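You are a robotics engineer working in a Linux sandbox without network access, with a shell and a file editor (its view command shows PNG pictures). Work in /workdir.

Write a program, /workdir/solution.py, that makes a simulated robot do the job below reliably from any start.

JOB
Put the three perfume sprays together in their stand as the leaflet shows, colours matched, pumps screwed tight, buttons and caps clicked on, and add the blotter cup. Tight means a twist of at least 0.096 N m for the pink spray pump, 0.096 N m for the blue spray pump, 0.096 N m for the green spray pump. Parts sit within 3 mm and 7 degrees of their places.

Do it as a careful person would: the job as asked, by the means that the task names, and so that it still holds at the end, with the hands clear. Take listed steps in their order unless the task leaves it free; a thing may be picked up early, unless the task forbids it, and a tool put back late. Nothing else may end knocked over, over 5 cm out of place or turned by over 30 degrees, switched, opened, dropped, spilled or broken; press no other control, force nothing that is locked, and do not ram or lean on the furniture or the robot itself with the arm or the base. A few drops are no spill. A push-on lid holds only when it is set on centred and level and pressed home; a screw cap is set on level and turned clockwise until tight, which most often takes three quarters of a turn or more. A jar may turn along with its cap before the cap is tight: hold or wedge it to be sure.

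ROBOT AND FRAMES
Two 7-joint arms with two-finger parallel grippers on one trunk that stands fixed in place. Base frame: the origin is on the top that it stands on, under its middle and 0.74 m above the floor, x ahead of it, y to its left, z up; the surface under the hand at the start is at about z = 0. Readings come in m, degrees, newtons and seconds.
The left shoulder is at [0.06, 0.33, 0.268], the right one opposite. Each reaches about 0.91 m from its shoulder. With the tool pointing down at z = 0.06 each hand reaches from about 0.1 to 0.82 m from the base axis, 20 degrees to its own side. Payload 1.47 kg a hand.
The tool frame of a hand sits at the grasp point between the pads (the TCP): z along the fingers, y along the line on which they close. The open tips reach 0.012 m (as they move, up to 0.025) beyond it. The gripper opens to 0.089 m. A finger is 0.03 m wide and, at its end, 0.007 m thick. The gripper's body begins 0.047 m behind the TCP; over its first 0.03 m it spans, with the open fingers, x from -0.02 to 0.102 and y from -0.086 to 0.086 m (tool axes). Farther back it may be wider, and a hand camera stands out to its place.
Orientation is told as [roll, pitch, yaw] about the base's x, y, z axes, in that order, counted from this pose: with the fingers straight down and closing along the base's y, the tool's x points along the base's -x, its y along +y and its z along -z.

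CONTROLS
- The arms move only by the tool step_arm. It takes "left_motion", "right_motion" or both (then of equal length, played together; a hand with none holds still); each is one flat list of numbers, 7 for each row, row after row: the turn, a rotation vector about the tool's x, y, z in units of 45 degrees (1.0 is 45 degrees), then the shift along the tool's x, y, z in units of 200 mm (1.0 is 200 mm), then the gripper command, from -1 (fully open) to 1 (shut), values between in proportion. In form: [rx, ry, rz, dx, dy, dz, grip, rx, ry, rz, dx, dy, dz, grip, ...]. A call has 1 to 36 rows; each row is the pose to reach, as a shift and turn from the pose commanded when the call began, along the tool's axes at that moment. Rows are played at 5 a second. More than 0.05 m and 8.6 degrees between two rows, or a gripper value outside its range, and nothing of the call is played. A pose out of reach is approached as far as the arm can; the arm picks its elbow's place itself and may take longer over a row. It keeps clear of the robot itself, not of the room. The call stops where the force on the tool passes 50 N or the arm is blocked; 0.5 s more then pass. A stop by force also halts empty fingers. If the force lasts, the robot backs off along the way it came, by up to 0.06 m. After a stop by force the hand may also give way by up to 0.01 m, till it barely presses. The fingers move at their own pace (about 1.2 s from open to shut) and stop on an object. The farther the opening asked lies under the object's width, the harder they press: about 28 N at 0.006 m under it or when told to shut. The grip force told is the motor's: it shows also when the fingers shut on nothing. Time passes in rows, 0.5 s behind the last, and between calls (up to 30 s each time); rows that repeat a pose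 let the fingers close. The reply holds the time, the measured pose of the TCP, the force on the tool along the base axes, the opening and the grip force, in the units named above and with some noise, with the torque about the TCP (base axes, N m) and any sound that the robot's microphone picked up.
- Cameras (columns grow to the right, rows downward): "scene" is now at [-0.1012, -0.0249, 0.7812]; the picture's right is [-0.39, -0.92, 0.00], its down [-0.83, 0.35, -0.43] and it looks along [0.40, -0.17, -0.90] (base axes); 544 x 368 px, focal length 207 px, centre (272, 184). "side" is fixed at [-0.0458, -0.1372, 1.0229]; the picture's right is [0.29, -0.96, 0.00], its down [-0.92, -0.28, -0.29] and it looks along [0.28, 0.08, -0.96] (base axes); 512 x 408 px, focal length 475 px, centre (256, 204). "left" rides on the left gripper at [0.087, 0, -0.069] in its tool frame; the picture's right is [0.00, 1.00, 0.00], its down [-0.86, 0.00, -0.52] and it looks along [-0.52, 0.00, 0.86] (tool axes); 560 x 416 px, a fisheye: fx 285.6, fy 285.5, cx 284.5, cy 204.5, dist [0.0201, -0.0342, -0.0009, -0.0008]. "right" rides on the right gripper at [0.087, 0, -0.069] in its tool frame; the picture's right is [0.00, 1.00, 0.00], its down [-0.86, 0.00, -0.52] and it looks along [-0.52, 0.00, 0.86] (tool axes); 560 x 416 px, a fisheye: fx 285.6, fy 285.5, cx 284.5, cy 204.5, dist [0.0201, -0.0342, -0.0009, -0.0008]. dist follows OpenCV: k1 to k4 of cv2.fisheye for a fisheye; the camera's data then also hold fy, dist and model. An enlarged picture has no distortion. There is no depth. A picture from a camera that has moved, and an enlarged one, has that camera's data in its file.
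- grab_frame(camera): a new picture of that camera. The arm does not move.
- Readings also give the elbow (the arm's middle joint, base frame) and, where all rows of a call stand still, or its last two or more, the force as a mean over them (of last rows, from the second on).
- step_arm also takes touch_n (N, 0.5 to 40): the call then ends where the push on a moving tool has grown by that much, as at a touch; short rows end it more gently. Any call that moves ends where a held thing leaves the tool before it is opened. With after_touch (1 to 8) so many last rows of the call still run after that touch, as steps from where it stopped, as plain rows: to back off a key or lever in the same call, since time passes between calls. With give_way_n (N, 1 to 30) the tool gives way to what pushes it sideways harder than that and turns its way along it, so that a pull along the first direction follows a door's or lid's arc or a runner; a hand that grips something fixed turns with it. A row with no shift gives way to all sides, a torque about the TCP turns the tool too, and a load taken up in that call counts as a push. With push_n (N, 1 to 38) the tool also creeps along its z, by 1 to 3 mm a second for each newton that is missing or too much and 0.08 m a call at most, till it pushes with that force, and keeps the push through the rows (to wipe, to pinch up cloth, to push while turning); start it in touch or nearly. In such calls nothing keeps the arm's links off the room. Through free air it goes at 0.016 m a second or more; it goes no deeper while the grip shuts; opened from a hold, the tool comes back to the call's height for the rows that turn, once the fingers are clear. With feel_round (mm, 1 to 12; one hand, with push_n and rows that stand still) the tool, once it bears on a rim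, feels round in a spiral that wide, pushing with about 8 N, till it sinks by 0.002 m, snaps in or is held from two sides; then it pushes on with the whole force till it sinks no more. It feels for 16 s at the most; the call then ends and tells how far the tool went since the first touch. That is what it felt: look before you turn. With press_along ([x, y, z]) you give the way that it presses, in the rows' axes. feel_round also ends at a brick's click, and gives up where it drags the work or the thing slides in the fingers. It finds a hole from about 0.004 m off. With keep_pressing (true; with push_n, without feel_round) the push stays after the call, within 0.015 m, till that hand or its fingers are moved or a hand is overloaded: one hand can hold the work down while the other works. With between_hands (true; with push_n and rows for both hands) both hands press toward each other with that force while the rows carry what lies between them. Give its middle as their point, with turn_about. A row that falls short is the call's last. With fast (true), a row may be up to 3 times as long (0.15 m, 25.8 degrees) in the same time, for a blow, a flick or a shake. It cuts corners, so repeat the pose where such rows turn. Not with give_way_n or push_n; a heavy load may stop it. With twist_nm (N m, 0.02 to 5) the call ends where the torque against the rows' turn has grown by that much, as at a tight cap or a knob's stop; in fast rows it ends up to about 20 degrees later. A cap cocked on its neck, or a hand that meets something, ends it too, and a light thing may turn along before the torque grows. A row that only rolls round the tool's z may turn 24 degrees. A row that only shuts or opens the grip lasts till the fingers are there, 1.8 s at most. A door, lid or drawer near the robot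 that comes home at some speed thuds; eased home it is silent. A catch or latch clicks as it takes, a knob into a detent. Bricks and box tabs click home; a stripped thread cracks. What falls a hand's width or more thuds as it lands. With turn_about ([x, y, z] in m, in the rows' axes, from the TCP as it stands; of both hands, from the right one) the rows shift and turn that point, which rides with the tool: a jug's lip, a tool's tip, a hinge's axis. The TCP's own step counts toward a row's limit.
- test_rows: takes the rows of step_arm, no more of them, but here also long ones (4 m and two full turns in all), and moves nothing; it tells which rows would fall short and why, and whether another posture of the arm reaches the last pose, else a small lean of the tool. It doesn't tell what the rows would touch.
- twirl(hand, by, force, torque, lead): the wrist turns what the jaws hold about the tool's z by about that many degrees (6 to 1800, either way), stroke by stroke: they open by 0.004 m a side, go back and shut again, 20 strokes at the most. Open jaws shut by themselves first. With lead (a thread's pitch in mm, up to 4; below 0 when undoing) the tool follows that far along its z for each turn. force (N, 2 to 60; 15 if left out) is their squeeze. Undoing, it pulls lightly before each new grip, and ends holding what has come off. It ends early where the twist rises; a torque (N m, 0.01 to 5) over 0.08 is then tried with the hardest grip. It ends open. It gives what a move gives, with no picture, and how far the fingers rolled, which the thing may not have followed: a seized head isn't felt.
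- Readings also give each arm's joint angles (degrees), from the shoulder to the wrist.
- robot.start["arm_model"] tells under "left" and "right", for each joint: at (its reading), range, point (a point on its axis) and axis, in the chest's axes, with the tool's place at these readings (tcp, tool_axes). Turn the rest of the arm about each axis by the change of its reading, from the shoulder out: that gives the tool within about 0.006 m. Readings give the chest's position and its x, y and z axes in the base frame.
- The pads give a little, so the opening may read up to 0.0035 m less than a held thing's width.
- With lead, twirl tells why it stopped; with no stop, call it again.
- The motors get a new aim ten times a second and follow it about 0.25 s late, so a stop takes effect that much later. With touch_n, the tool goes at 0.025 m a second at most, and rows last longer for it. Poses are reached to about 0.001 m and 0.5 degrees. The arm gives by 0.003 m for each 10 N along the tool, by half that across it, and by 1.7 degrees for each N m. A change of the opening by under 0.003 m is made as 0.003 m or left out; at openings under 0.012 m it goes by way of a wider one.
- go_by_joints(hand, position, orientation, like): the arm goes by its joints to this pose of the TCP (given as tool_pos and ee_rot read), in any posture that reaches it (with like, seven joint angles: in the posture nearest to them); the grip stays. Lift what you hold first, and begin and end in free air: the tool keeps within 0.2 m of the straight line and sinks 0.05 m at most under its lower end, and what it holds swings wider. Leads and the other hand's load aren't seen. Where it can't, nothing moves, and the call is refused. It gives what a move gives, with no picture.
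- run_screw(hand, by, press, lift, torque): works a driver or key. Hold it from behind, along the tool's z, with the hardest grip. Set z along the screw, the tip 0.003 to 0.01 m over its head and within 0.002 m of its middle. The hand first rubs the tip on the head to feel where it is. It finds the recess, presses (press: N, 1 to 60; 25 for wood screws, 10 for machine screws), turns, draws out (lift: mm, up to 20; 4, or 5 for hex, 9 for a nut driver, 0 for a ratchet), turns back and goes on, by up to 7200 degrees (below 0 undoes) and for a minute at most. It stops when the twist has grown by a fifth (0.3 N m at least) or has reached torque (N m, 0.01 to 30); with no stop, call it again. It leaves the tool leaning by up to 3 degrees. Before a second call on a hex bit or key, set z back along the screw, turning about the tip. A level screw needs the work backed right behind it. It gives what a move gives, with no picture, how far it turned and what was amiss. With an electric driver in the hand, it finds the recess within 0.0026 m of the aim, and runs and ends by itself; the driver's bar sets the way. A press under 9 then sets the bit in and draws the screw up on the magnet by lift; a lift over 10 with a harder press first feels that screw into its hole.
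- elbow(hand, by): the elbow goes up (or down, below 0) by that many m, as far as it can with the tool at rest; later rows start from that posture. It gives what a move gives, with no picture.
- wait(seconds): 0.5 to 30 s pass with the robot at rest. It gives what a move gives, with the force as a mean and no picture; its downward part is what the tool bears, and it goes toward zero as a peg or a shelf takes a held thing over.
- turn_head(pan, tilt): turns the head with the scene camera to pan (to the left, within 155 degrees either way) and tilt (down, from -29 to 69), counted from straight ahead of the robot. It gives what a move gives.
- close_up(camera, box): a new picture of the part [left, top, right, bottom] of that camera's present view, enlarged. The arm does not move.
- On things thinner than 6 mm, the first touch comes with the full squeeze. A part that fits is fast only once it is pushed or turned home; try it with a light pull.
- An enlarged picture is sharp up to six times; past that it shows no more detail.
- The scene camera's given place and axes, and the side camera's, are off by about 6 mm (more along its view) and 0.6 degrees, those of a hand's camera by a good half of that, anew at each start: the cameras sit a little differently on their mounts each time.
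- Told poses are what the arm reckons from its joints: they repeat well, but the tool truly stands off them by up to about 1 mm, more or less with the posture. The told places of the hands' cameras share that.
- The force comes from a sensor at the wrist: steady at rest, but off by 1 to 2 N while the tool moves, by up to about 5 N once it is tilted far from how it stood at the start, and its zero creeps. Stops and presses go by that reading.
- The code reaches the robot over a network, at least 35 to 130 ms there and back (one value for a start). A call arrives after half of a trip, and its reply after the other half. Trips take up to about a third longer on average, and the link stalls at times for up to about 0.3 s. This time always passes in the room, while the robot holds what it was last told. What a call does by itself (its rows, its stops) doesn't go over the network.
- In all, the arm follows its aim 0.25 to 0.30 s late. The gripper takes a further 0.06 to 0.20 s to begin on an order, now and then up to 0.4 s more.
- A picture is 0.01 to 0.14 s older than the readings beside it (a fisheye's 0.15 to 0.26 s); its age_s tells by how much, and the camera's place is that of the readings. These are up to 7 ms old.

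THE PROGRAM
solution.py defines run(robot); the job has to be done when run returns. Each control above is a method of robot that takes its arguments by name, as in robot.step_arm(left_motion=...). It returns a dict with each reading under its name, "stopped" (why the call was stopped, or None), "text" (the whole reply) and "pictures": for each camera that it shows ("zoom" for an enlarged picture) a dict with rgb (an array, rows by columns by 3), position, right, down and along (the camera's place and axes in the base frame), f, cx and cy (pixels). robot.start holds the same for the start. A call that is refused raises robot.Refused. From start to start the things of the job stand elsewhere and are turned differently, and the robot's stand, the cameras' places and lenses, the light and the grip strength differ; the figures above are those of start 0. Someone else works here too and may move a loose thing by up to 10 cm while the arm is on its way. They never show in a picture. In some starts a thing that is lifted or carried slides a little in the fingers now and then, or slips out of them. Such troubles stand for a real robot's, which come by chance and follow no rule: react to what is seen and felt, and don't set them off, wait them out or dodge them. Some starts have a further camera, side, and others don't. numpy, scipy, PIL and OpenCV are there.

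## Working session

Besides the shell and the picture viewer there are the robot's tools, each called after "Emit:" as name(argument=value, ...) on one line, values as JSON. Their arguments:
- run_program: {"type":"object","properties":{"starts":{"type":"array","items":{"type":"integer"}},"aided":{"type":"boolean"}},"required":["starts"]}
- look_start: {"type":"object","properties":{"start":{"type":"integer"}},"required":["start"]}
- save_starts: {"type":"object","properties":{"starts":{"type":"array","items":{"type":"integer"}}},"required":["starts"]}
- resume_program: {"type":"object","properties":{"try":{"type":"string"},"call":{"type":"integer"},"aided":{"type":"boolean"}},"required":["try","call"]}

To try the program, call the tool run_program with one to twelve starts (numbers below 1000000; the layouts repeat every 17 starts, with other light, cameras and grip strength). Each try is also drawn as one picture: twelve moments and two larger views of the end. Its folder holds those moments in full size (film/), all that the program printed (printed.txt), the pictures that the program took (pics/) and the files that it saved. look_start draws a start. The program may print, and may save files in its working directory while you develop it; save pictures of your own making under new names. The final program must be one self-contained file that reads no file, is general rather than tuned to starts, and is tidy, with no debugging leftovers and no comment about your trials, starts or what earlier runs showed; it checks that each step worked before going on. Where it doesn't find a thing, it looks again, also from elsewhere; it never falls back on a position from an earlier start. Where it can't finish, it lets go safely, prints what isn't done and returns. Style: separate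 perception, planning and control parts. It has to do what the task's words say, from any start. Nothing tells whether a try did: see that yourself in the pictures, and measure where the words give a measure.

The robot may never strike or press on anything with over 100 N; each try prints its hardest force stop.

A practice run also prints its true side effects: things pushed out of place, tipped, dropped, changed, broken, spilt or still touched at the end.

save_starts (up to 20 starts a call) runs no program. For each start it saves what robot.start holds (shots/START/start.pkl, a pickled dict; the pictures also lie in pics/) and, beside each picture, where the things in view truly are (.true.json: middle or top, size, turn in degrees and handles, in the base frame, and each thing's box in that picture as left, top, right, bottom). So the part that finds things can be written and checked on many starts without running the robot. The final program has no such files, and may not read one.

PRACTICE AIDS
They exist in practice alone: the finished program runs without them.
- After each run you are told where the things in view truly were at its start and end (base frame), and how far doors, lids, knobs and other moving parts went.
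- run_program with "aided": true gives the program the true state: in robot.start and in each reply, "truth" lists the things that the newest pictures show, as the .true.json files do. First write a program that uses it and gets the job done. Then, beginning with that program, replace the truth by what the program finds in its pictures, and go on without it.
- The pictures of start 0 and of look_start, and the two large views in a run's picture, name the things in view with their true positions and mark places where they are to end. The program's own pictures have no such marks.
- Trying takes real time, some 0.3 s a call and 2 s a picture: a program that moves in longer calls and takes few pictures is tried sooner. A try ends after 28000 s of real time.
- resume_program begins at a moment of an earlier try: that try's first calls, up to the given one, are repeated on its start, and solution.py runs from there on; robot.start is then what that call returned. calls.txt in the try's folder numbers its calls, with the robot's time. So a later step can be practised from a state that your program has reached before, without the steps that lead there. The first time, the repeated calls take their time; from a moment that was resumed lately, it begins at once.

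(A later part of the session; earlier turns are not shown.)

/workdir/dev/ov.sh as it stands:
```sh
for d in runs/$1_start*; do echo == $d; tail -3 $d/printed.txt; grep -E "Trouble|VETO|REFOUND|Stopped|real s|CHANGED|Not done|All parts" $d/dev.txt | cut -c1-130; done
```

```bash
cd /workdir && cat src/65_plan.py
```

```text
# ----------------------------------------------------------------------------
# Planning: where each part belongs, and how to get it there
# ----------------------------------------------------------------------------

# Heights of a part's foot over the pocket's floor: when it is home, when it rests loose, and when it meets its seat.
# Up to leeway over loose, it can't be resting on a rim. drops: how far over its lowest place a hand may leave it.
Seat = collections.namedtuple("Seat", "home loose rim leeway drops")
SEATS = {
    "bottle": Seat(0.0, 0.0, STAND_TOP - POCKET_FLOOR, 0.007, (0,)),
    "pump": Seat(COLLAR_HOME, COLLAR_HOME + 0.006, BOTTLE_TOP - TUBE_END, 0.006, (0, 0.002, 0.004)),
    "button": Seat(COLLAR_HOME + CROWN_TOP, COLLAR_HOME + 0.0261, COLLAR_HOME + STEM_TOP, 0.001, (0, 0.003)),
    "cap": Seat(COLLAR_HOME + COLLAR_TOP, COLLAR_HOME + 0.0145, COLLAR_HOME + CROWN_TOP + 0.013, 0.003, (0, 0.002)),
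    "cup": Seat(0.0, 0.0, STAND_TOP - POCKET_FLOOR, 0.007, (0,)),
}
PUSH_ON = ("button", "cap")


def support_of(part):
    """The name of the thing that tells where the part's seat is."""
    return f"{part.colour} pump" if part.kind in PUSH_ON else "stand"


def seat_pose(world, part, height):
    support = world[support_of(part)]
    if support.kind == "stand":
        return support.pose @ frame(origin=(world.pockets.get(part.colour, CUP_POCKET), 0, POCKET_FLOOR + height))
    return shifted(support.pose, (height - COLLAR_HOME) * Z)


def seat_offset(world, part):
    return transform(inverse(seat_pose(world, part, 0)), part.pose[:3, 3])


def is_on_seat(world, part):
    if support_of(part) not in world:
        return False
    seat, (x, y, z) = SEATS[part.kind], seat_offset(world, part)
    return np.hypot(x, y) < 0.003 and seat.home - 0.003 < z < seat.loose + 0.005 and angle_between(part.axis, Z) < 10


def loose_near(world, part, reach):
    """The other parts of the kit that lie loose within reach of this one, the nearest first."""
    loose = [thing for thing in world.others(part.name) if thing.kind in SEATS and not is_on_seat(world, thing)]
    gaps = {thing: np.linalg.norm(thing.centre - part.centre) for thing in loose}
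    return sorted((thing for thing in loose if gaps[thing] < reach), key=gaps.get)


def sight_on_seat(world, part, view):
    """The part as this view shows it on its seat, between home and loose; or None. A cocked part counts as loose."""
    seat, model = SEATS[part.kind], part.as_seated()
    others = world.others(part.name, "stand", *[f"{part.colour} {kind}" for kind in ("pump", "button") if part.kind == "cap"])
    places = [model.at(seat_pose(world, part, height)) for height in np.linspace(seat.home, seat.loose + 0.001, 15)]
    fit = max((fit_across(place, view, others, 0.002) for place in places[::7]), key=lambda fit: fit.agreement)
    sight = unit(model.at(fit.pose).centre - view.eye)
    misses = [np.linalg.norm(np.cross(place.centre - view.eye, sight)) for place in places]
    if fit.agreement > (0.3 if part.kind == "cup" else 0.45) and min(misses) < 0.0035:
        return part.at(places[np.argmin(misses)].pose)
    cocked = fit_across(slide_to_outline(places[-1], [view], others, 0.009), view, others, 0.003, 6)
    return part.at(places[-1].pose) if seat.loose and cocked.agreement > (0.5 if part.kind == "pump" else 0.7) else None


def open_spots(world, part, goal, shunned, count=8):
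    """Places on the table with much room round them, near the part and its goal, and away from the shunned poses."""
    places = Chart((0.1, -0.6), (0.55, 0.75), 0.025).places().reshape(-1, 3)
    low, high = (world.clearance(places + z * Z, (part.name,), 0.2) for z in (0.005, 0.15))
    detour = sum(np.linalg.norm((places - end) * (1, 1, 0), axis=1) for end in (part.centre, goal))
    merits = np.where(low > part.radius + 0.015, ramp(low, 0, 0.09) + ramp(high, 0.05, 0.22) - detour, -np.inf)
    for pose in shunned:
        merits[np.linalg.norm(places - pose[:3, 3], axis=1) < 0.06] -= 0.5
    spots = []
    while len(spots) < count and np.isfinite(merits.max()):
        spots.append(places[np.argmax(merits)])
        merits[np.linalg.norm(places - spots[-1], axis=1) < 0.09] = -np.inf
    return spots


def resting_places(part, spot):
    """The part at the spot in each way that it can be set down: standing, lying, or on its head."""
    yaws = [turn(Z, yaw) for yaw in range(0, 360, 30)]
    standing = yaws[:{"bottle": 6, "pump": 0}.get(part.kind, 1)]
    sides = (0, 90) if part.kind == "bottle" else (0,)
    lying = [yaw @ turn(Y, 90) @ turn(Z, side) for yaw in yaws for side in sides]
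    return [rested(part, axes, spot, 0.0) for axes in standing + lying + [turn(X, 180)] * (part.kind in PUSH_ON)]


def leaning_places(rest):
    """Poses from which a button that is let go tips over into this one."""
    hinges = [turn(Z, yaw) @ Y for yaw in range(0, 360, 30)] if rest.axis[2] > 0.5 else [np.cross(Z, rest.axis)]
    return [rested(rest, turn(hinge, 30) @ rest.pose[:3, :3], rest.centre, 0.0) for hinge in hinges]


class Planner:
    DEAREST = 16.0       # a plan that costs more is not tried
    GOOD_ENOUGH = 5.5    # a direct plan below this cost is taken at once

    def __init__(self, world, chains):
        self.world, self.chains = world, chains
        self.vetoes = {hand: [] for hand in chains}
        self.busy_hand = HANDS[0]
        self.set_downs = collections.Counter()

    def forgive(self):
        for vetoes in self.vetoes.values():
            vetoes.clear()

    def berths(self, part, lift=None, cost=0.0, grips=None, hands=HANDS):
        return [Berth(self.world, hand, self.chains[hand], self.vetoes[hand], part, grips or grips_for(part.kind),
                      lift, cost + 0.15 * (hand != self.busy_hand)) for hand in hands]

    def transfer(self, part):
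        """The next move: the part onto its seat or to a better place on the table, else a neighbour out of its way; or None."""
        seat = SEATS[part.kind]
        sources = self.berths(part)
        lowest = seat.home if part.kind in PUSH_ON else seat.loose
        targets = [berth for drop in seat.drops for berth in self.berths(
            part.at(seat_pose(self.world, part, lowest + drop)), seat.rim + 0.008 - lowest - drop, 400 * drop)]
        best = best_transfer(sources, targets, grips_for(part.kind), self.DEAREST)
        if best and best.cost < self.GOOD_ENOUGH + 2 * self.set_downs[part.name]:
            return best
        spots = open_spots(self.world, part, targets[0].part.centre, sum(self.vetoes.values(), []))
        if self.can_pick(sources):
            best = self.detour(sources, targets, spots, best) or self.step_aside(sources, spots)
        for neighbour in loose_near(self.world, part, 0.08):
            if not best and self.can_pick(sources := self.berths(neighbour)):
                best = self.step_aside(sources, [spot for spot in spots if np.linalg.norm(spot - part.centre) > 0.12])
        return best

    def can_pick(self, sources):
        return any(berth.hold(grip, self.DEAREST) for grip in usable_grips(sources) for berth in sources)

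    def set_down(self, sources, rest, bound):
        """The cheapest move to a place on the table. The fingers are too wide to turn a button all the way there."""
        tipped = rest.kind == "button" and abs(rest.axis[2] - sources[0].part.axis[2]) > 0.5
        places = leaning_places(rest) if tipped else [rest]
        grips = usable_grips(sources)
        targets = [berth for place in places for berth in self.berths(place, 0.03, grips=grips)]
        return best_transfer(sources, targets, grips, min(bound, self.DEAREST))

    def detour(self, sources, targets, spots, best):
        """The first of two moves by way of one of the spots, if they beat the best move so far."""
        bound = best.cost if best else 2 * self.DEAREST
        hands = sorted({berth.hand for berth in targets if usable_grips([berth])})
        grips = usable_grips(targets)
        for tried, spot in enumerate(spots):
            if tried > 2 and best:
                break
            onward = [(best_transfer(self.berths(rest, grips=grips, hands=hands), targets, grips, min(bound - 2, self.DEAREST)), rest)
                      for rest in resting_places(sources[0].part, spot)]
            for second, rest in sorted((pair for pair in onward if pair[0]), key=lambda pair: pair[0].cost)[:6]:
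                first = self.set_down(sources, rest, bound - second.cost - 1.5)
                if first:
                    best, bound = first, first.cost + second.cost + 1.5
        return best

    def step_aside(self, sources, spots):
        """Any move that takes the part into the open, as upright as it can be got; or None."""
        best = None
        for tried, spot in enumerate(spots):
            for rest in resting_places(sources[0].part, spot) if tried < 3 or not best else []:
                lying = 4 * (1 - rest.axis[2])
                move = self.set_down(sources, rest, best.cost - lying if best else np.inf)
                best = move._replace(cost=move.cost + lying) if move else best
        return best

    def visit(self, part):
        """The hand and the hold with which to work on a part where it sits; or None."""
        grip = working_grip(part)
        visits = [Visit(berth.hand, berth.hold(grip, self.DEAREST)) for berth in self.berths(part, 0.001, grips=[grip])]
        return min((visit for visit in visits if visit.hold), key=lambda visit: visit.hold.cost, default=None)

    def put_down(self, hand, part, grip):
        """A place on the table for the part in the hand: the part there and the hold; or None."""
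        for spot in open_spots(self.world, part, self.chains[hand].shoulder + 0.35 * X, self.vetoes[hand]):
            holds = [(rest, self.berths(rest, 0.03, grips=[grip], hands=[hand])[0].hold(grip, self.DEAREST))
                     for rest in resting_places(part, spot)]
            if any(hold for _, hold in holds):
                return min((pair for pair in holds if pair[1]), key=lambda pair: pair[1].cost)
        return None
```

Emit:
run_program(starts=[309,311,314,308,24,34,323,324,329], aided=true)

```text
start 309: the program ran to its end; ended at 1492 s after 942 calls; force stops 0; side effects: none; picture: runs/061_start309/film.png
truly, at the start (base frame, m): marble perfume stand middle [0.314, 0.011, 0.014], turned -91.0 degrees; pink perfume bottle middle [0.404, -0.061, 0.031], turned -30.0 degrees; blue perfume bottle middle [0.456, 0.345, 0.031], turned -160.0 degrees; green perfume bottle middle [0.145, 0.024, 0.031], turned 75.0 degrees; blotter cup middle [0.186, -0.187, 0.042], turned 84.0 degrees; pink spray pump middle [0.234, 0.053, 0.012], turned -117.0 degrees; pink spray button middle [0.406, -0.288, 0.007], turned 6.0 degrees; pink spray cap middle [0.27, 0.181, 0.014], turned 121.0 degrees; blue spray pump middle [0.398, -0.24, 0.012], turned 0.0 degrees; blue spray button middle [0.246, -0.08, 0.007], turned -39.0 degrees; blue spray cap middle [0.151, -0.084, 0.014], turned 63.0 degrees; green spray pump middle [0.437, 0.061, 0.012], turned 136.0 degrees; green spray button middle [0.208, 0.278, 0.007], turned -144.0 degrees; green spray cap middle [0.229, 0.005, 0.014], turned 171.0 degrees; pump holder middle [0.32, -0.19, 0.025], turned -90.0 degrees; perfume spray leaflet middle [0.606, -0.06, 0.133], turned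 -87.0 degrees
truly, at the end (base frame, m): marble perfume stand middle [0.314, 0.011, 0.014], turned -91.0 degrees; pink perfume bottle middle [0.316, 0.105, 0.043], turned -91.0 degrees; blue perfume bottle middle [0.315, 0.042, 0.043], turned 89.0 degrees; green perfume bottle middle [0.313, -0.02, 0.043], turned 89.0 degrees; blotter cup middle [0.312, -0.081, 0.054], turned 97.0 degrees; pink spray pump middle [0.316, 0.105, 0.062], turned 26.0 degrees; pink spray button middle [0.316, 0.105, 0.093], turned 59.0 degrees; pink spray cap middle [0.316, 0.105, 0.091], turned 105.0 degrees; blue spray pump middle [0.315, 0.042, 0.062], turned -94.0 degrees; blue spray button middle [0.315, 0.042, 0.092], turned -41.0 degrees; blue spray cap middle [0.315, 0.042, 0.091], turned 126.0 degrees; green spray pump middle [0.313, -0.02, 0.062], turned 32.0 degrees; green spray button middle [0.313, -0.02, 0.092], turned -110.0 degrees; green spray cap middle [0.313, -0.02, 0.091], turned 170.0 degrees; stepped side middle [0.215, 0.725, 0.083], turned -90.0 degrees; stepped side middle [0.215, 0.77, 0.083], turned -90.0 degrees

start 311: the program ran to its end; ended at 1391 s after 848 calls; force stops 0; side effects: none; picture: runs/061_start311/film.png
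truly, at the start (base frame, m): marble perfume stand middle [0.318, 0.014, 0.014], turned -85.0 degrees; pink perfume bottle middle [0.21, 0.151, 0.031], turned 45.0 degrees; blue perfume bottle middle [0.272, 0.245, 0.031], turned -176.0 degrees; green perfume bottle middle [0.079, 0.068, 0.031], turned 154.0 degrees; blotter cup middle [0.403, -0.268, 0.042], turned -107.0 degrees; pink spray pump middle [0.168, 0.053, 0.012], turned 162.0 degrees; pink spray button middle [0.14, -0.234, 0.007], turned -39.0 degrees; pink spray cap middle [0.449, 0.078, 0.014], turned 167.0 degrees; blue spray pump middle [0.334, -0.325, 0.012], turned -168.0 degrees; blue spray button middle [0.465, -0.009, 0.007], turned -153.0 degrees; blue spray cap middle [0.22, 0.253, 0.014], turned -154.0 degrees; green spray pump middle [0.211, -0.069, 0.012], turned 65.0 degrees; green spray button middle [0.254, 0.366, 0.007], turned 133.0 degrees; green spray cap middle [0.465, 0.299, 0.014], turned -142.0 degrees; pump holder middle [0.32, -0.19, 0.025], turned -90.0 degrees; perfume spray leaflet middle [0.605, -0.041, 0.133], turned -90.0 degrees
truly, at the end (base frame, m): marble perfume stand middle [0.318, 0.014, 0.014], turned -85.0 degrees; pink perfume bottle middle [0.309, 0.107, 0.043], turned 95.0 degrees; blue perfume bottle middle [0.315, 0.045, 0.043], turned -85.0 degrees; green perfume bottle middle [0.321, -0.017, 0.043], turned 95.0 degrees; blotter cup middle [0.327, -0.079, 0.054], turned -102.0 degrees; pink spray pump middle [0.309, 0.107, 0.062], turned -108.0 degrees; pink spray button middle [0.309, 0.107, 0.092], turned -123.0 degrees; pink spray cap middle [0.309, 0.107, 0.091], turned 172.0 degrees; blue spray pump middle [0.315, 0.045, 0.062], turned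 8.0 degrees; blue spray button middle [0.315, 0.045, 0.092], turned -57.0 degrees; blue spray cap middle [0.315, 0.045, 0.091], turned -178.0 degrees; green spray pump middle [0.321, -0.017, 0.062], turned -77.0 degrees; green spray button middle [0.321, -0.017, 0.092], turned 64.0 degrees; green spray cap middle [0.321, -0.017, 0.091], turned 164.0 degrees; stepped side middle [0.215, 0.725, 0.083], turned -90.0 degrees; stepped side middle [0.215, 0.77, 0.083], turned -90.0 degrees

start 314: the program ran to its end; ended at 1974 s after 1359 calls; force stops 0; side effects: none; picture: runs/061_start314/film.png
truly, at the start (base frame, m): marble perfume stand middle [0.325, 0.405, 0.014], turned -90.0 degrees; pink perfume bottle middle [0.269, 0.572, 0.031], turned -6.0 degrees; blue perfume bottle middle [0.343, 0.688, 0.031], turned 177.0 degrees; green perfume bottle middle [0.464, 0.629, 0.031], turned -102.0 degrees; blotter cup middle [0.442, 0.293, 0.042], turned 68.0 degrees; pink spray pump middle [0.392, 0.456, 0.012], turned 36.0 degrees; pink spray button middle [0.089, 0.544, 0.007], turned 114.0 degrees; pink spray cap middle [0.446, 0.37, 0.014], turned -128.0 degrees; blue spray pump middle [0.128, 0.058, 0.012], turned 132.0 degrees; blue spray button middle [0.132, 0.22, 0.007], turned 139.0 degrees; blue spray cap middle [0.185, 0.495, 0.014], turned -119.0 degrees; green spray pump middle [0.248, 0.296, 0.012], turned -34.0 degrees; green spray button middle [0.179, 0.597, 0.007], turned 122.0 degrees; green spray cap middle [0.244, 0.429, 0.014], turned -131.0 degrees; powder brush middle [0.445, -0.017, 0.034], turned -90.0 degrees; orange eyeshadow pan middle [0.372, 0.016, 0.008], turned -90.0 degrees
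truly, at the end (base frame, m): marble perfume stand middle [0.325, 0.405, 0.014], turned -90.0 degrees; pink perfume bottle middle [0.325, 0.498, 0.043], turned -90.0 degrees; blue perfume bottle middle [0.325, 0.436, 0.043], turned -90.0 degrees; green perfume bottle middle [0.325, 0.374, 0.043], turned -89.0 degrees; blotter cup middle [0.325, 0.312, 0.054], turned -160.0 degrees; pink spray pump middle [0.325, 0.498, 0.062], turned 10.0 degrees; pink spray button middle [0.325, 0.498, 0.092], turned 71.0 degrees; pink spray cap middle [0.325, 0.498, 0.091], turned 140.0 degrees; blue spray pump middle [0.325, 0.436, 0.062], turned 13.0 degrees; blue spray cap middle [0.325, 0.436, 0.091], turned -164.0 degrees; green spray pump middle [0.325, 0.374, 0.062], turned -105.0 degrees; green spray button middle [0.325, 0.374, 0.092], turned 80.0 degrees; green spray cap middle [0.325, 0.374, 0.091], turned -177.0 degrees; palette mirror middle [0.393, -0.47, 0.049], turned -90.0 degrees; eyeshadow brush middle [0.336, -0.47, 0.026], turned -90.0 degrees; brush holder middle [0.365, -0.47, 0.015], turned -90.0 degrees

start 308: the program ran to its end; ended at 1788 s after 1058 calls; force stops 0; side effects: none; picture: runs/061_start308/film.png
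truly, at the start (base frame, m): marble perfume stand middle [0.325, -0.045, 0.014], turned -90.0 degrees; pink perfume bottle middle [0.431, 0.061, 0.031], turned -103.0 degrees; blue perfume bottle middle [0.403, -0.021, 0.031], turned 170.0 degrees; green perfume bottle middle [0.271, 0.133, 0.031], turned -141.0 degrees; blotter cup middle [0.451, -0.331, 0.042], turned -82.0 degrees; pink spray pump middle [0.263, -0.043, 0.012], turned -95.0 degrees; pink spray button middle [0.264, 0.041, 0.007], turned -156.0 degrees; pink spray cap middle [0.442, -0.072, 0.014], turned 90.0 degrees; blue spray pump middle [0.177, -0.084, 0.012], turned -169.0 degrees; blue spray button middle [0.4, -0.149, 0.007], turned -93.0 degrees; blue spray cap middle [0.217, -0.021, 0.014], turned -82.0 degrees; green spray pump middle [0.172, -0.009, 0.012], turned -14.0 degrees; green spray button middle [0.168, -0.146, 0.007], turned 67.0 degrees; green spray cap middle [0.181, 0.076, 0.014], turned 116.0 degrees; perfume spray leaflet middle [0.576, 0.063, 0.133], turned -89.0 degrees; pump holder middle [0.32, -0.24, 0.025], turned -90.0 degrees
truly, at the end (base frame, m): marble perfume stand middle [0.325, -0.045, 0.014], turned -90.0 degrees; pink perfume bottle middle [0.325, 0.048, 0.043], turned 90.0 degrees; blue perfume bottle middle [0.325, -0.014, 0.043], turned -90.0 degrees; green perfume bottle middle [0.325, -0.076, 0.043], turned -90.0 degrees; blotter cup middle [0.325, -0.138, 0.054], turned -21.0 degrees; pink spray pump middle [0.325, 0.048, 0.062], turned 105.0 degrees; pink spray button middle [0.325, 0.048, 0.092], turned 113.0 degrees; pink spray cap middle [0.325, 0.048, 0.091], turned 177.0 degrees; blue spray pump middle [0.325, -0.014, 0.062], turned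 -104.0 degrees; blue spray button middle [0.325, -0.014, 0.092], turned -101.0 degrees; blue spray cap middle [0.325, -0.014, 0.091], turned -97.0 degrees; green spray pump middle [0.325, -0.076, 0.062], turned 23.0 degrees; green spray button middle [0.325, -0.076, 0.092], turned 83.0 degrees; green spray cap middle [0.325, -0.076, 0.091], turned 86.0 degrees; stepped side middle [0.215, 0.675, 0.083], turned -90.0 degrees; stepped side middle [0.215, 0.72, 0.083], turned -90.0 degrees

start 24: the program ran to its end; ended at 1554 s after 892 calls; force stops 0; side effects: none; picture: runs/061_start24/film.png
truly, at the start (base frame, m): marble perfume stand middle [0.325, -0.095, 0.014], turned -90.0 degrees; pink perfume bottle middle [0.363, 0.089, 0.031], turned -7.0 degrees; blue perfume bottle middle [0.481, 0.133, 0.031], turned 143.0 degrees; green perfume bottle middle [0.408, -0.186, 0.031], turned 47.0 degrees; blotter cup middle [0.143, -0.128, 0.042], turned -88.0 degrees; pink spray pump middle [0.172, -0.331, 0.012], turned 147.0 degrees; pink spray button middle [0.368, 0.146, 0.007], turned -115.0 degrees; pink spray cap middle [0.175, -0.043, 0.014], turned -84.0 degrees; blue spray pump middle [0.245, -0.103, 0.012], turned -25.0 degrees; blue spray button middle [0.401, -0.132, 0.007], turned 96.0 degrees; blue spray cap middle [0.282, 0.194, 0.014], turned 175.0 degrees; green spray pump middle [0.396, -0.04, 0.012], turned -59.0 degrees; green spray button middle [0.313, 0.061, 0.007], turned -57.0 degrees; green spray cap middle [0.464, 0.031, 0.014], turned -176.0 degrees; pump holder middle [0.32, -0.29, 0.025], turned -90.0 degrees; perfume spray leaflet middle [0.614, -0.128, 0.133], turned -90.0 degrees
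truly, at the end (base frame, m): marble perfume stand middle [0.325, -0.095, 0.014], turned -90.0 degrees; pink perfume bottle middle [0.325, -0.002, 0.043], turned -90.0 degrees; blue perfume bottle middle [0.326, -0.064, 0.043], turned 90.0 degrees; green perfume bottle middle [0.325, -0.126, 0.043], turned 90.0 degrees; blotter cup middle [0.325, -0.188, 0.054], turned -72.0 degrees; pink spray pump middle [0.325, -0.002, 0.062], turned 97.0 degrees; pink spray button middle [0.325, -0.002, 0.092], turned -131.0 degrees; pink spray cap middle [0.325, -0.002, 0.091], turned -53.0 degrees; blue spray pump middle [0.326, -0.064, 0.062], turned -90.0 degrees; blue spray button middle [0.326, -0.064, 0.093], turned 171.0 degrees; blue spray cap middle [0.326, -0.064, 0.091], turned 160.0 degrees; green spray pump middle [0.325, -0.126, 0.062], turned 41.0 degrees; green spray button middle [0.325, -0.126, 0.092], turned -85.0 degrees; green spray cap middle [0.325, -0.126, 0.091], turned -71.0 degrees; stepped side middle [0.215, 0.67, 0.083], turned -90.0 degrees; stepped side middle [0.215, 0.625, 0.083], turned -90.0 degrees

start 34: the program ran to its end; ended at 1626 s after 982 calls; force stops 0; side effects: none; picture: runs/061_start34/film.png
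truly, at the start (base frame, m): marble perfume stand middle [0.264, -0.039, 0.014], turned -91.0 degrees; pink perfume bottle middle [0.17, 0.154, 0.031], turned -72.0 degrees; blue perfume bottle middle [0.189, 0.094, 0.031], turned 40.0 degrees; green perfume bottle middle [0.359, 0.217, 0.031], turned 145.0 degrees; blotter cup middle [0.155, -0.216, 0.042], turned 121.0 degrees; pink spray pump middle [0.391, -0.346, 0.012], turned 102.0 degrees; pink spray button middle [0.436, -0.032, 0.007], turned 153.0 degrees; pink spray cap middle [0.386, 0.026, 0.014], turned 84.0 degrees; blue spray pump middle [0.165, 0.019, 0.012], turned 129.0 degrees; blue spray button middle [0.186, -0.17, 0.007], turned -105.0 degrees; blue spray cap middle [0.153, 0.252, 0.014], turned 29.0 degrees; green spray pump middle [0.184, -0.286, 0.012], turned 33.0 degrees; green spray button middle [0.307, -0.391, 0.007], turned 161.0 degrees; green spray cap middle [0.454, 0.251, 0.014], turned -77.0 degrees; perfume spray leaflet middle [0.571, -0.009, 0.133], turned -86.0 degrees; powder brush middle [0.445, -0.467, 0.034], turned -90.0 degrees
truly, at the end (base frame, m): marble perfume stand middle [0.264, -0.039, 0.014], turned -91.0 degrees; pink perfume bottle middle [0.266, 0.054, 0.043], turned -91.0 degrees; blue perfume bottle middle [0.265, -0.008, 0.043], turned 89.0 degrees; green perfume bottle middle [0.264, -0.071, 0.043], turned 89.0 degrees; blotter cup middle [0.262, -0.133, 0.054], turned 60.0 degrees; pink spray pump middle [0.266, 0.054, 0.062], turned -157.0 degrees; pink spray button middle [0.266, 0.054, 0.093], turned -122.0 degrees; pink spray cap middle [0.266, 0.054, 0.091], turned 83.0 degrees; blue spray pump middle [0.265, -0.008, 0.062], turned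 -51.0 degrees; blue spray button middle [0.265, -0.008, 0.092], turned -72.0 degrees; blue spray cap middle [0.265, -0.008, 0.091], turned 101.0 degrees; green spray pump middle [0.264, -0.071, 0.062], turned -163.0 degrees; green spray button middle [0.264, -0.071, 0.092], turned -158.0 degrees; green spray cap middle [0.264, -0.071, 0.091], turned -138.0 degrees; stepped side middle [0.215, 0.675, 0.083], turned -90.0 degrees; stepped side middle [0.215, 0.72, 0.083], turned -90.0 degrees

start 323: the program ran to its end; ended at 1577 s after 917 calls; force stops 0; side effects: none; picture: runs/061_start323/film.png
truly, at the start (base frame, m): marble perfume stand middle [0.264, -0.039, 0.014], turned -91.0 degrees; pink perfume bottle middle [0.17, 0.154, 0.031], turned -72.0 degrees; blue perfume bottle middle [0.189, 0.094, 0.031], turned 40.0 degrees; green perfume bottle middle [0.359, 0.218, 0.031], turned 145.0 degrees; blotter cup middle [0.155, -0.216, 0.042], turned 121.0 degrees; pink spray pump middle [0.391, -0.346, 0.012], turned 102.0 degrees; pink spray button middle [0.436, -0.032, 0.007], turned 153.0 degrees; pink spray cap middle [0.386, 0.026, 0.014], turned 84.0 degrees; blue spray pump middle [0.165, 0.019, 0.012], turned 129.0 degrees; blue spray button middle [0.186, -0.17, 0.007], turned -105.0 degrees; blue spray cap middle [0.153, 0.252, 0.014], turned 29.0 degrees; green spray pump middle [0.184, -0.286, 0.012], turned 33.0 degrees; green spray button middle [0.307, -0.391, 0.007], turned 161.0 degrees; green spray cap middle [0.454, 0.251, 0.014], turned -77.0 degrees; perfume spray leaflet middle [0.571, -0.009, 0.133], turned -86.0 degrees; pump holder middle [0.328, -0.25, 0.025], turned -87.0 degrees
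truly, at the end (base frame, m): marble perfume stand middle [0.264, -0.039, 0.014], turned -91.0 degrees; pink perfume bottle middle [0.265, 0.054, 0.043], turned -91.0 degrees; blue perfume bottle middle [0.264, -0.008, 0.043], turned 89.0 degrees; green perfume bottle middle [0.263, -0.07, 0.043], turned 90.0 degrees; blotter cup middle [0.263, -0.132, 0.054], turned 61.0 degrees; pink spray pump middle [0.265, 0.054, 0.062], turned -141.0 degrees; pink spray button middle [0.265, 0.054, 0.093], turned -119.0 degrees; pink spray cap middle [0.265, 0.054, 0.091], turned 84.0 degrees; blue spray pump middle [0.264, -0.008, 0.062], turned 48.0 degrees; blue spray button middle [0.264, -0.008, 0.092], turned -76.0 degrees; blue spray cap middle [0.264, -0.008, 0.091], turned 118.0 degrees; green spray pump middle [0.263, -0.07, 0.062], turned -159.0 degrees; green spray button middle [0.263, -0.07, 0.092], turned -171.0 degrees; green spray cap middle [0.263, -0.07, 0.091], turned -138.0 degrees; stepped side middle [0.215, 0.675, 0.083], turned -90.0 degrees; stepped side middle [0.215, 0.72, 0.083], turned -90.0 degrees

start 324: the program ran to its end; ended at 1608 s after 971 calls; force stops 0; side effects: none; picture: runs/061_start324/film.png
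truly, at the start (base frame, m): marble perfume stand middle [0.325, -0.145, 0.014], turned -90.0 degrees; pink perfume bottle middle [0.424, -0.275, 0.031], turned -89.0 degrees; blue perfume bottle middle [0.413, -0.161, 0.031], turned -125.0 degrees; green perfume bottle middle [0.237, -0.029, 0.031], turned -108.0 degrees; blotter cup middle [0.186, -0.393, 0.042], turned -177.0 degrees; pink spray pump middle [0.229, -0.276, 0.012], turned -7.0 degrees; pink spray button middle [0.206, 0.053, 0.007], turned 24.0 degrees; pink spray cap middle [0.359, 0.091, 0.014], turned 67.0 degrees; blue spray pump middle [0.258, -0.204, 0.012], turned 111.0 degrees; blue spray button middle [0.165, -0.252, 0.007], turned 133.0 degrees; blue spray cap middle [0.156, 0.007, 0.014], turned -74.0 degrees; green spray pump middle [0.177, -0.081, 0.012], turned 56.0 degrees; green spray button middle [0.156, 0.076, 0.007], turned 98.0 degrees; green spray cap middle [0.357, 0.212, 0.014], turned -6.0 degrees; powder brush middle [0.445, -0.567, 0.034], turned -90.0 degrees; perfume spray leaflet middle [0.604, -0.04, 0.133], turned -93.0 degrees
truly, at the end (base frame, m): marble perfume stand middle [0.325, -0.145, 0.014], turned -90.0 degrees; pink perfume bottle middle [0.325, -0.052, 0.043], turned -90.0 degrees; blue perfume bottle middle [0.325, -0.114, 0.043], turned -90.0 degrees; green perfume bottle middle [0.325, -0.176, 0.043], turned -90.0 degrees; blotter cup middle [0.326, -0.238, 0.054], turned -176.0 degrees; pink spray pump middle [0.325, -0.052, 0.062], turned 116.0 degrees; pink spray button middle [0.325, -0.052, 0.092], turned -4.0 degrees; pink spray cap middle [0.325, -0.052, 0.091], turned 51.0 degrees; blue spray pump middle [0.325, -0.114, 0.062],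 turned 97.0 degrees; blue spray button middle [0.325, -0.114, 0.092], turned 56.0 degrees; blue spray cap middle [0.325, -0.114, 0.091], turned -59.0 degrees; green spray pump middle [0.325, -0.176, 0.062], turned 166.0 degrees; green spray button middle [0.325, -0.176, 0.092], turned 58.0 degrees; green spray cap middle [0.325, -0.176, 0.091], turned -51.0 degrees; stepped side middle [0.215, 0.62, 0.083], turned -90.0 degrees; stepped side middle [0.215, 0.575, 0.083], turned -90.0 degrees

start 329: the program ran to its end; ended at 1409 s after 846 calls; force stops 0; side effects: none; picture: runs/061_start329/film.png
truly, at the start (base frame, m): marble perfume stand middle [0.295, -0.036, 0.014], turned -103.0 degrees; pink perfume bottle middle [0.457, 0.061, 0.031], turned 88.0 degrees; blue perfume bottle middle [0.395, -0.094, 0.031], turned 81.0 degrees; green perfume bottle middle [0.089, 0.06, 0.031], turned 159.0 degrees; blotter cup middle [0.217, -0.364, 0.042], turned 55.0 degrees; pink spray pump middle [0.398, -0.007, 0.012], turned 130.0 degrees; pink spray button middle [0.111, -0.052, 0.007], turned -135.0 degrees; pink spray cap middle [0.168, 0.252, 0.014], turned 27.0 degrees; blue spray pump middle [0.411, 0.05, 0.012], turned -100.0 degrees; blue spray button middle [0.145, 0.16, 0.007], turned -131.0 degrees; blue spray cap middle [0.343, 0.2, 0.014], turned -150.0 degrees; green spray pump middle [0.149, -0.177, 0.012], turned 37.0 degrees; green spray button middle [0.152, 0.026, 0.007], turned 30.0 degrees; green spray cap middle [0.284, 0.135, 0.014], turned 168.0 degrees; perfume spray leaflet middle [0.589, -0.12, 0.133], turned -91.0 degrees; pump holder middle [0.32, -0.24, 0.025], turned -90.0 degrees
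truly, at the end (base frame, m): marble perfume stand middle [0.295, -0.036, 0.014], turned -103.0 degrees; pink perfume bottle middle [0.316, 0.055, 0.043], turned -103.0 degrees; blue perfume bottle middle [0.302, -0.005, 0.043], turned 77.0 degrees; green perfume bottle middle [0.289, -0.065, 0.043], turned 77.0 degrees; blotter cup middle [0.275, -0.126, 0.054], turned -154.0 degrees; pink spray pump middle [0.316, 0.055, 0.062], turned 80.0 degrees; pink spray button middle [0.316, 0.055, 0.092], turned -115.0 degrees; pink spray cap middle [0.316, 0.055, 0.091], turned 89.0 degrees; blue spray pump middle [0.302, -0.005, 0.062], turned -42.0 degrees; blue spray button middle [0.302, -0.005, 0.092], turned -133.0 degrees; blue spray cap middle [0.302, -0.005, 0.091], turned -164.0 degrees; green spray pump middle [0.289, -0.065, 0.062], turned 145.0 degrees; green spray button middle [0.289, -0.065, 0.092], turned 4.0 degrees; green spray cap middle [0.289, -0.065, 0.091], turned 140.0 degrees; stepped side middle [0.215, 0.675, 0.083], turned -90.0 degrees; stepped side middle [0.215, 0.72, 0.083], turned -90.0 degrees
```

```bash
cd /workdir && export PYTHONPATH=dev:$PYTHONPATH OMP_NUM_THREADS=1; sh dev/ov.sh 061 | grep -v VETO
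```

```text
== runs/061_start24
[364] Trouble: the posture that the right arm took leaves it too little room.
[455] Trouble: the posture that the right arm took leaves it too little room.
[540] Trouble: the part slipped out of the right hand.
[585] REFOUND green pump [0.465 0.252 0.012] [-1.   -0.03 -0.  ] ([0.464, 0.252, 0.012], 90)
[892] All parts are fitted.
[892] real s 2569 cpu 176 MB 313 {'step_arm': 1360, 'test_rows': 163, 'close_up': 278, 'go_by_joints': 63, 'twirl': 427}
== runs/061_start308
[395] Trouble: the posture that the right arm took leaves it too little room.
[795] Trouble: the part slipped out of the left hand.
[844] REFOUND pink cap [ 0.436 -0.027  0.012] [0.91 0.41 0.  ] ([0.435, -0.027, 0.012], 89)
[868] Trouble: the part slipped out of the left hand.
[921] REFOUND pink cap [0.44  0.177 0.012] [-0.93  0.36  0.  ] ([0.44, 0.177, 0.012], 89)
[956] Trouble: the right arm fell short of a pose (no stop was told).
[1058] All parts are fitted.
[1058] real s 3100 cpu 237 MB 298 {'step_arm': 1707, 'test_rows': 247, 'go_by_joints': 90, 'close_up': 286, 'twirl': 431}
== runs/061_start309
[539] Trouble: the part slipped out of the left hand.
[591] REFOUND green pump [0.341 0.265 0.012] [ 0.97  0.24 -0.  ] ([0.34, 0.265, 0.012], 90)
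[942] All parts are fitted.
[942] real s 2552 cpu 171 MB 332 {'step_arm': 1379, 'test_rows': 149, 'close_up': 270, 'go_by_joints': 75, 'twirl': 412}
== runs/061_start311
[352] Trouble: the pink pump is not seen where it was.
[397] REFOUND pink pump [0.221 0.046 0.012] [-0.98  0.2  -0.  ] ([0.22, 0.047, 0.012], 90)
[848] All parts are fitted.
[848] real s 2426 cpu 153 MB 332 {'step_arm': 1288, 'test_rows': 147, 'close_up': 268, 'go_by_joints': 49, 'twirl': 418}
== runs/061_start314
[488]   hold w36.0 CHANGED [-0.0,0.0,-2.5] 0.0 truth-belief [0.5,0.2,0.4] tilt 0 vs 0
[698] Trouble: the pink button is not seen where it was.
[730] REFOUND pink button [0.129 0.619 0.006] [0. 0. 1.] ([0.128, 0.619, 0.007], 0)
[822] Trouble: the blue button is not seen on its seat.
[835] REFOUND blue button [0.325 0.436 0.093] [-0.  0.  1.] ([0.325, 0.436, 0.092], 2)
[987] Trouble: the green pump is not seen where it was.
[1108] Trouble: the cup is not seen where it was.
[1145] REFOUND cup [0.443 0.293 0.042] [-0. -0.  1.] ([0.442, 0.293, 0.042], 0)
[1170] Trouble: the part slipped out of the right hand.
[1209] REFOUND cup [0.441 0.294 0.042] [-0.  0.  1.] ([0.44, 0.294, 0.042], 0)
[1223] Trouble: the cup is not seen where it was.
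[1260] REFOUND cup [0.441 0.294 0.042] [-0. -0.  1.] ([0.44, 0.294, 0.042], 0)
[1280] Trouble: the part slipped out of the right hand.
[1282] Trouble: the part slipped out of the right hand.
[1320] REFOUND cup [0.439 0.294 0.042] [-0.  0.  1.] ([0.438, 0.294, 0.042], 0)
[1359] All parts are fitted.
[1359] real s 3271 cpu 164 MB 447 {'step_arm': 1979, 'test_rows': 170, 'go_by_joints': 98, 'close_up': 383, 'twirl': 416}
== runs/061_start323
[742] Trouble: the green button is not seen on its seat.
[748] REFOUND green button [ 0.263 -0.069  0.091] [ 0. -0.  1.] ([0.263, -0.07, 0.092], 1)
[917] All parts are fitted.
[917] real s 2744 cpu 277 MB 347 {'step_arm': 1386, 'test_rows': 258, 'close_up': 258, 'go_by_joints': 42, 'twirl': 468}
== runs/061_start324
[258] Trouble: the part slipped out of the left hand.
[296] REFOUND pink bottle [ 0.428 -0.266  0.03 ] [-0. -0.  1.] ([0.429, -0.266, 0.031], 0)
[316]   hold w24.1 CHANGED [-0.0,-0.0,-11.1] 0.0 truth-belief [0.3,0.3,0.3] tilt 1 vs 0
[877] Trouble: the cup is not seen where it was.
[929] REFOUND cup [ 0.186 -0.393  0.042] [ 0. -0.  1.] ([0.186, -0.393, 0.042], 0)
[950]   hold w33.3 CHANGED [-0.0,-0.0,-3.9] 0.0 truth-belief [1.0,0.3,-0.1] tilt 0 vs 0
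[971] All parts are fitted.
[971] real s 2781 cpu 194 MB 309 {'step_arm': 1564, 'test_rows': 184, 'go_by_joints': 62, 'close_up': 287, 'twirl': 405}
== runs/061_start329
[359] Trouble: the pink pump is 5 mm and 0 degrees off where it was.
[490] Trouble: the green pump is 5 mm and 0 degrees off where it was.
[846] All parts are fitted.
[846] real s 2518 cpu 179 MB 307 {'step_arm': 1321, 'test_rows': 172, 'close_up': 254, 'go_by_joints': 45, 'twirl': 429}
== runs/061_start34
[402] Trouble: the posture that the right arm took leaves it too little room.
[652] Trouble: the part slipped out of the left hand.
[700] REFOUND green button [ 0.333 -0.243  0.056] [-0.94  0.34  0.  ] ([0.333, -0.243, 0.056], 90)
[711] Trouble: the green button lies another way round than it seemed to.
[780] REFOUND green button [0.294 0.221 0.006] [ 0. -0.  1.] ([0.294, 0.221, 0.007], 0)
[800]   hold w12.8 CHANGED [-0.0,0.0,2.0] 0.0 truth-belief [-0.1,-0.7,0.6] tilt 0 vs 0
[982] All parts are fitted.
[982] real s 2891 cpu 267 MB 311 {'step_arm': 1517, 'test_rows': 274, 'go_by_joints': 57, 'close_up': 266, 'twirl': 427}
```

```bash
cd /workdir && export PYTHONPATH=dev:$PYTHONPATH OMP_NUM_THREADS=1 && grep "^\[\(9[7-9][0-9]\|1[0-3][0-9][0-9]\)\]" runs/061_start314/dev.txt | cut -c1-190; grep "^\[\(8[6-9][0-9]\|9[0-9][0-9]\)\]" runs/061_start324/dev.txt | cut -c1-190; python3 dev/ovl.py "061_start314:1108:cup" "061_start314:1223:cup" "061_start324:877:cup" "061_start314:987:green pump"
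```

```text
[974]   meas green cap a1.00/70 [0.8,-1.4,-0.5]
[976]   meas green cap a0.75/70 [0.7,-1.5,-0.5]
[978]   meas green cap a0.80/70 [0.7,-1.4,-0.5]
[980]   hold w23.7  truth-belief [0.3,1.4,0.3] tilt 0 vs 0
[982]   hold w23.7  truth-belief [-0.3,0.9,-0.4] tilt 0 vs 0
[985]   meas green pump a0.99/35 [0.2,-1.4,-0.6]
[987] Trouble: the green pump is not seen where it was.
[993]   hold w23.7  truth-belief [0.4,0.9,-0.0] tilt 0 vs 0
[995]   feel False short by [0.5,-0.3,1.3] F [0.3 0.8 1.6]
[1057] PLAN green cap right 1.3 fam0/15 w24 u0 v8 to[0.326 0.374 0.077] | c0.1 tilt15 cam60 o38 e1 l1 | c0.8 tilt15 cam45 o38 e1 l1 t None
[1069]   meas green cap a0.84/70 [-0.1,-0.8,-0.5]
[1071]   meas green cap a0.89/70 [0.1,-0.9,-0.5]
[1073]   meas green cap a0.79/70 [0.0,-0.9,-0.5]
[1075]   hold w23.7  truth-belief [0.5,1.1,0.6] tilt 0 vs 0
[1077]   hold w23.7  truth-belief [0.5,1.1,-0.2] tilt 0 vs 0
[1080]   meas green pump a0.97/50 [-0.8,-1.0,-0.6]
[1082]   meas green pump a0.90/38 [-0.8,-1.0,-0.6]
[1083]   hold w23.7  truth-belief [0.6,0.2,-0.3] tilt 0 vs 0
[1083]   AIM error [-0.1,-0.8]
[1086]   feel True short by [1.0,-0.0,2.8] F [-0.4  0.2  0.2]
[1097]   push 42.0 21.2 over floor 0.5 snap
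[1100]   insp green cap 1.00 1.00 1.00 [-0.0,0.0,3.1] err [0.5,0.4,2.3]
[1100] PLAN cup right 0.6 fam0/30 w34 u-5 v-1 to[0.326 0.312 0.012] | c0.3 tilt30 cam45 o48 e1 l1 | c0.2 tilt30 cam75 o48 e1 l1 t None
[1106]   meas cup a0.00/0 [0.6,0.7,-0.5]
[1108] Trouble: the cup is not seen where it was.
[1145] REFOUND cup [0.443 0.293 0.042] [-0. -0.  1.] ([0.442, 0.293, 0.042], 0)
[1145] PLAN cup right 0.9 fam0/-15 w34 u3 v-0 to[0.326 0.312 0.012] | c0.5 tilt15 cam-165 o48 e1 l1 | c0.4 tilt15 cam-45 o48 e1 l1 t None
[1152]   VETO [True, False] row 27: the arm is stretched; short by 0.068 m and 19.0 degrees; anoth
[1152]   UNWIND right right hand would fall short: row 27 (row 27: the arm is stretched; short by 0.068 m and 19.0 degrees; another posture of
[1163]   meas cup a0.94/54 [-0.3,0.5,-0.5]
[1165]   meas cup a0.97/54 [-0.4,0.5,-0.5]
[1167]   meas cup a0.89/55 [-0.4,0.6,-0.5]
[1169]   hold w33.6  truth-belief [0.5,-0.4,0.7] tilt 0 vs 0
[1170] Trouble: the part slipped out of the right hand.
[1209] REFOUND cup [0.441 0.294 0.042] [-0.  0.  1.] ([0.44, 0.294, 0.042], 0)
[1209] PLAN cup right 0.9 fam0/30 w34 u-5 v-1 to[0.326 0.312 0.012] | c0.6 tilt30 cam0 o48 e1 l1 | c0.2 tilt30 cam75 o48 e1 l1 t None
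[1221]   meas cup a0.00/0 [0.7,-0.3,-0.5]
[1223] Trouble: the cup is not seen where it was.
[1260] REFOUND cup [0.441 0.294 0.042] [-0. -0.  1.] ([0.44, 0.294, 0.042], 0)
[1260] PLAN cup right 0.9 fam0/-15 w34 u3 v-0 to[0.326 0.312 0.012] | c0.5 tilt15 cam-165 o48 e1 l1 | c0.4 tilt15 cam-45 o48 e1 l1 t None
[1273]   meas cup a0.96/54 [-0.5,1.0,-0.5]
[1275]   meas cup a0.97/54 [-0.6,0.9,-0.5]
[1277]   meas cup a0.89/55 [-0.6,0.9,-0.5]
[1279]   hold w33.6  truth-belief [0.7,-0.9,0.6] tilt 0 vs 0
[1280] Trouble: the part slipped out of the right hand.
[1282] Trouble: the part slipped out of the right hand.
[1320] REFOUND cup [0.439 0.294 0.042] [-0.  0.  1.] ([0.438, 0.294, 0.042], 0)
[1320] PLAN cup right 0.9 fam0/-15 w34 u3 v-0 to[0.326 0.312 0.012] | c0.5 tilt15 cam-165 o48 e1 l1 | c0.4 tilt15 cam-45 o48 e1 l1 t None
[1333]   meas cup a0.95/54 [0.0,1.3,-0.5]
[1335]   meas cup a0.97/54 [-0.3,1.1,-0.5]
[1337]   meas cup a0.91/55 [-0.5,1.0,-0.5]
[1339]   hold w33.9  truth-belief [0.5,-1.1,0.6] tilt 0 vs 0
[1341]   hold w33.9  truth-belief [0.1,-1.2,0.4] tilt 0 vs 0
[1346]   meas stand a1.00/103 [-1.1,0.4,-0.0]
[1348]   meas stand a0.85/55 [-1.2,0.4,-0.0]
[1349]   hold w33.9  truth-belief [1.4,-1.1,0.4] tilt 0 vs 0
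[1349]   AIM error [0.2,-0.8]
[1351]   feel False short by [-0.2,0.1,0.7] F [-0.2 -0.   0.7]
[1354]   insp cup 0.74 0.73 0.72 [0.0,0.0,0.0] err [0.5,0.4,-0.5]
[1359] All parts are fitted.
[1359] real s 3271 cpu 164 MB 447 {'step_arm': 1979, 'test_rows': 170, 'go_by_joints': 98, 'close_up': 383, 'twirl': 416}
[860]   VETO [False, True] row 14: the arm is stretched; short by 0.164 m and 32.0 degrees; anoth
[860]   UNWIND left left hand would fall short: row 14, 15, 16 (row 14: the arm is stretched; short by 0.164 m and 32.0 degrees; another pos
[866]   VETO [False, True] row 14: the arm is stretched; short by 0.147 m and 33.0 degrees; anoth
[866] PLAN cup left 2.6 fam0/30 w34 u-5 v-1 to[ 0.325 -0.238  0.012] | c1.0 tilt30 cam-150 o48 e1 l1 | c1.6 tilt30 cam45 o48 e1 l1 t None
[868]   VETO [False, True] row 14: the arm is stretched; short by 0.15 m and 35.0 degrees; anothe
[868]   UNWIND left left hand would fall short: row 14, 15, 30, 31, 32 (row 14: the arm is stretched; short by 0.15 m and 35.0 degrees; anot
[868] PLAN cup left 2.6 fam0/30 w34 u-5 v-1 to[ 0.325 -0.238  0.012] | c1.0 tilt30 cam-150 o48 e1 l1 | c1.6 tilt30 cam15 o48 e1 l1 t None
[875]   meas cup a0.00/0 [0.4,0.1,-0.5]
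[877] Trouble: the cup is not seen where it was.
[929] REFOUND cup [ 0.186 -0.393  0.042] [ 0. -0.  1.] ([0.186, -0.393, 0.042], 0)
[929] PLAN cup right 3.2 fam0/-30 w34 u5 v-1 to[ 0.325 -0.238  0.012] | c1.9 tilt30 cam-30 o48 e1 l1 | c1.2 tilt30 cam-30 o48 e1 l1 t None
[935]   meas cup a0.92/56 [-0.9,0.1,-0.5]
[937]   meas cup a0.93/56 [-1.1,-0.0,-0.5]
[939]   meas cup a0.90/57 [-1.2,-0.1,-0.5]
[941]   hold w33.3  truth-belief [0.8,-0.4,0.6] tilt 0 vs 0
[943]   hold w33.3  truth-belief [0.7,0.0,-0.3] tilt 0 vs 0
[947]   meas stand a0.96/79 [0.1,0.3,-0.0]
[949]   meas stand a0.89/52 [0.1,0.2,-0.0]
[950]   hold w33.3 CHANGED [-0.0,-0.0,-3.9] 0.0 truth-belief [1.0,0.3,-0.1] tilt 0 vs 0
[950]   AIM error [1.0,0.5]
[954]   feel True short by [-0.2,0.1,14.5] F [-0.8 -0.7  0.1]
[963]   push 10.0 13.0 over floor 0.3
[966]   insp cup 0.92 0.89 0.89 [-0.0,0.0,0.0] err [-1.1,-0.4,-0.5]
[971] All parts are fitted.
[971] real s 2781 cpu 194 MB 309 {'step_arm': 1564, 'test_rows': 184, 'go_by_joints': 62, 'close_up': 287, 'twirl': 405}Traceback (most recent call last):
  File "/workdir/dev/ovl.py", line 17, in <module>
    f=m.fit_part(W[name],[v],o,0.005,6); lab.append(f'{a[4:]} {f.agreement:.2f}/{f.samples}')
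                 ~^^^^^^
  File "/workdir/src/45_world.py", line 71, in __getitem__
    return self.things[name]
           ~~~~~~~~~~~^^^^^^
KeyError: 'cup'
```

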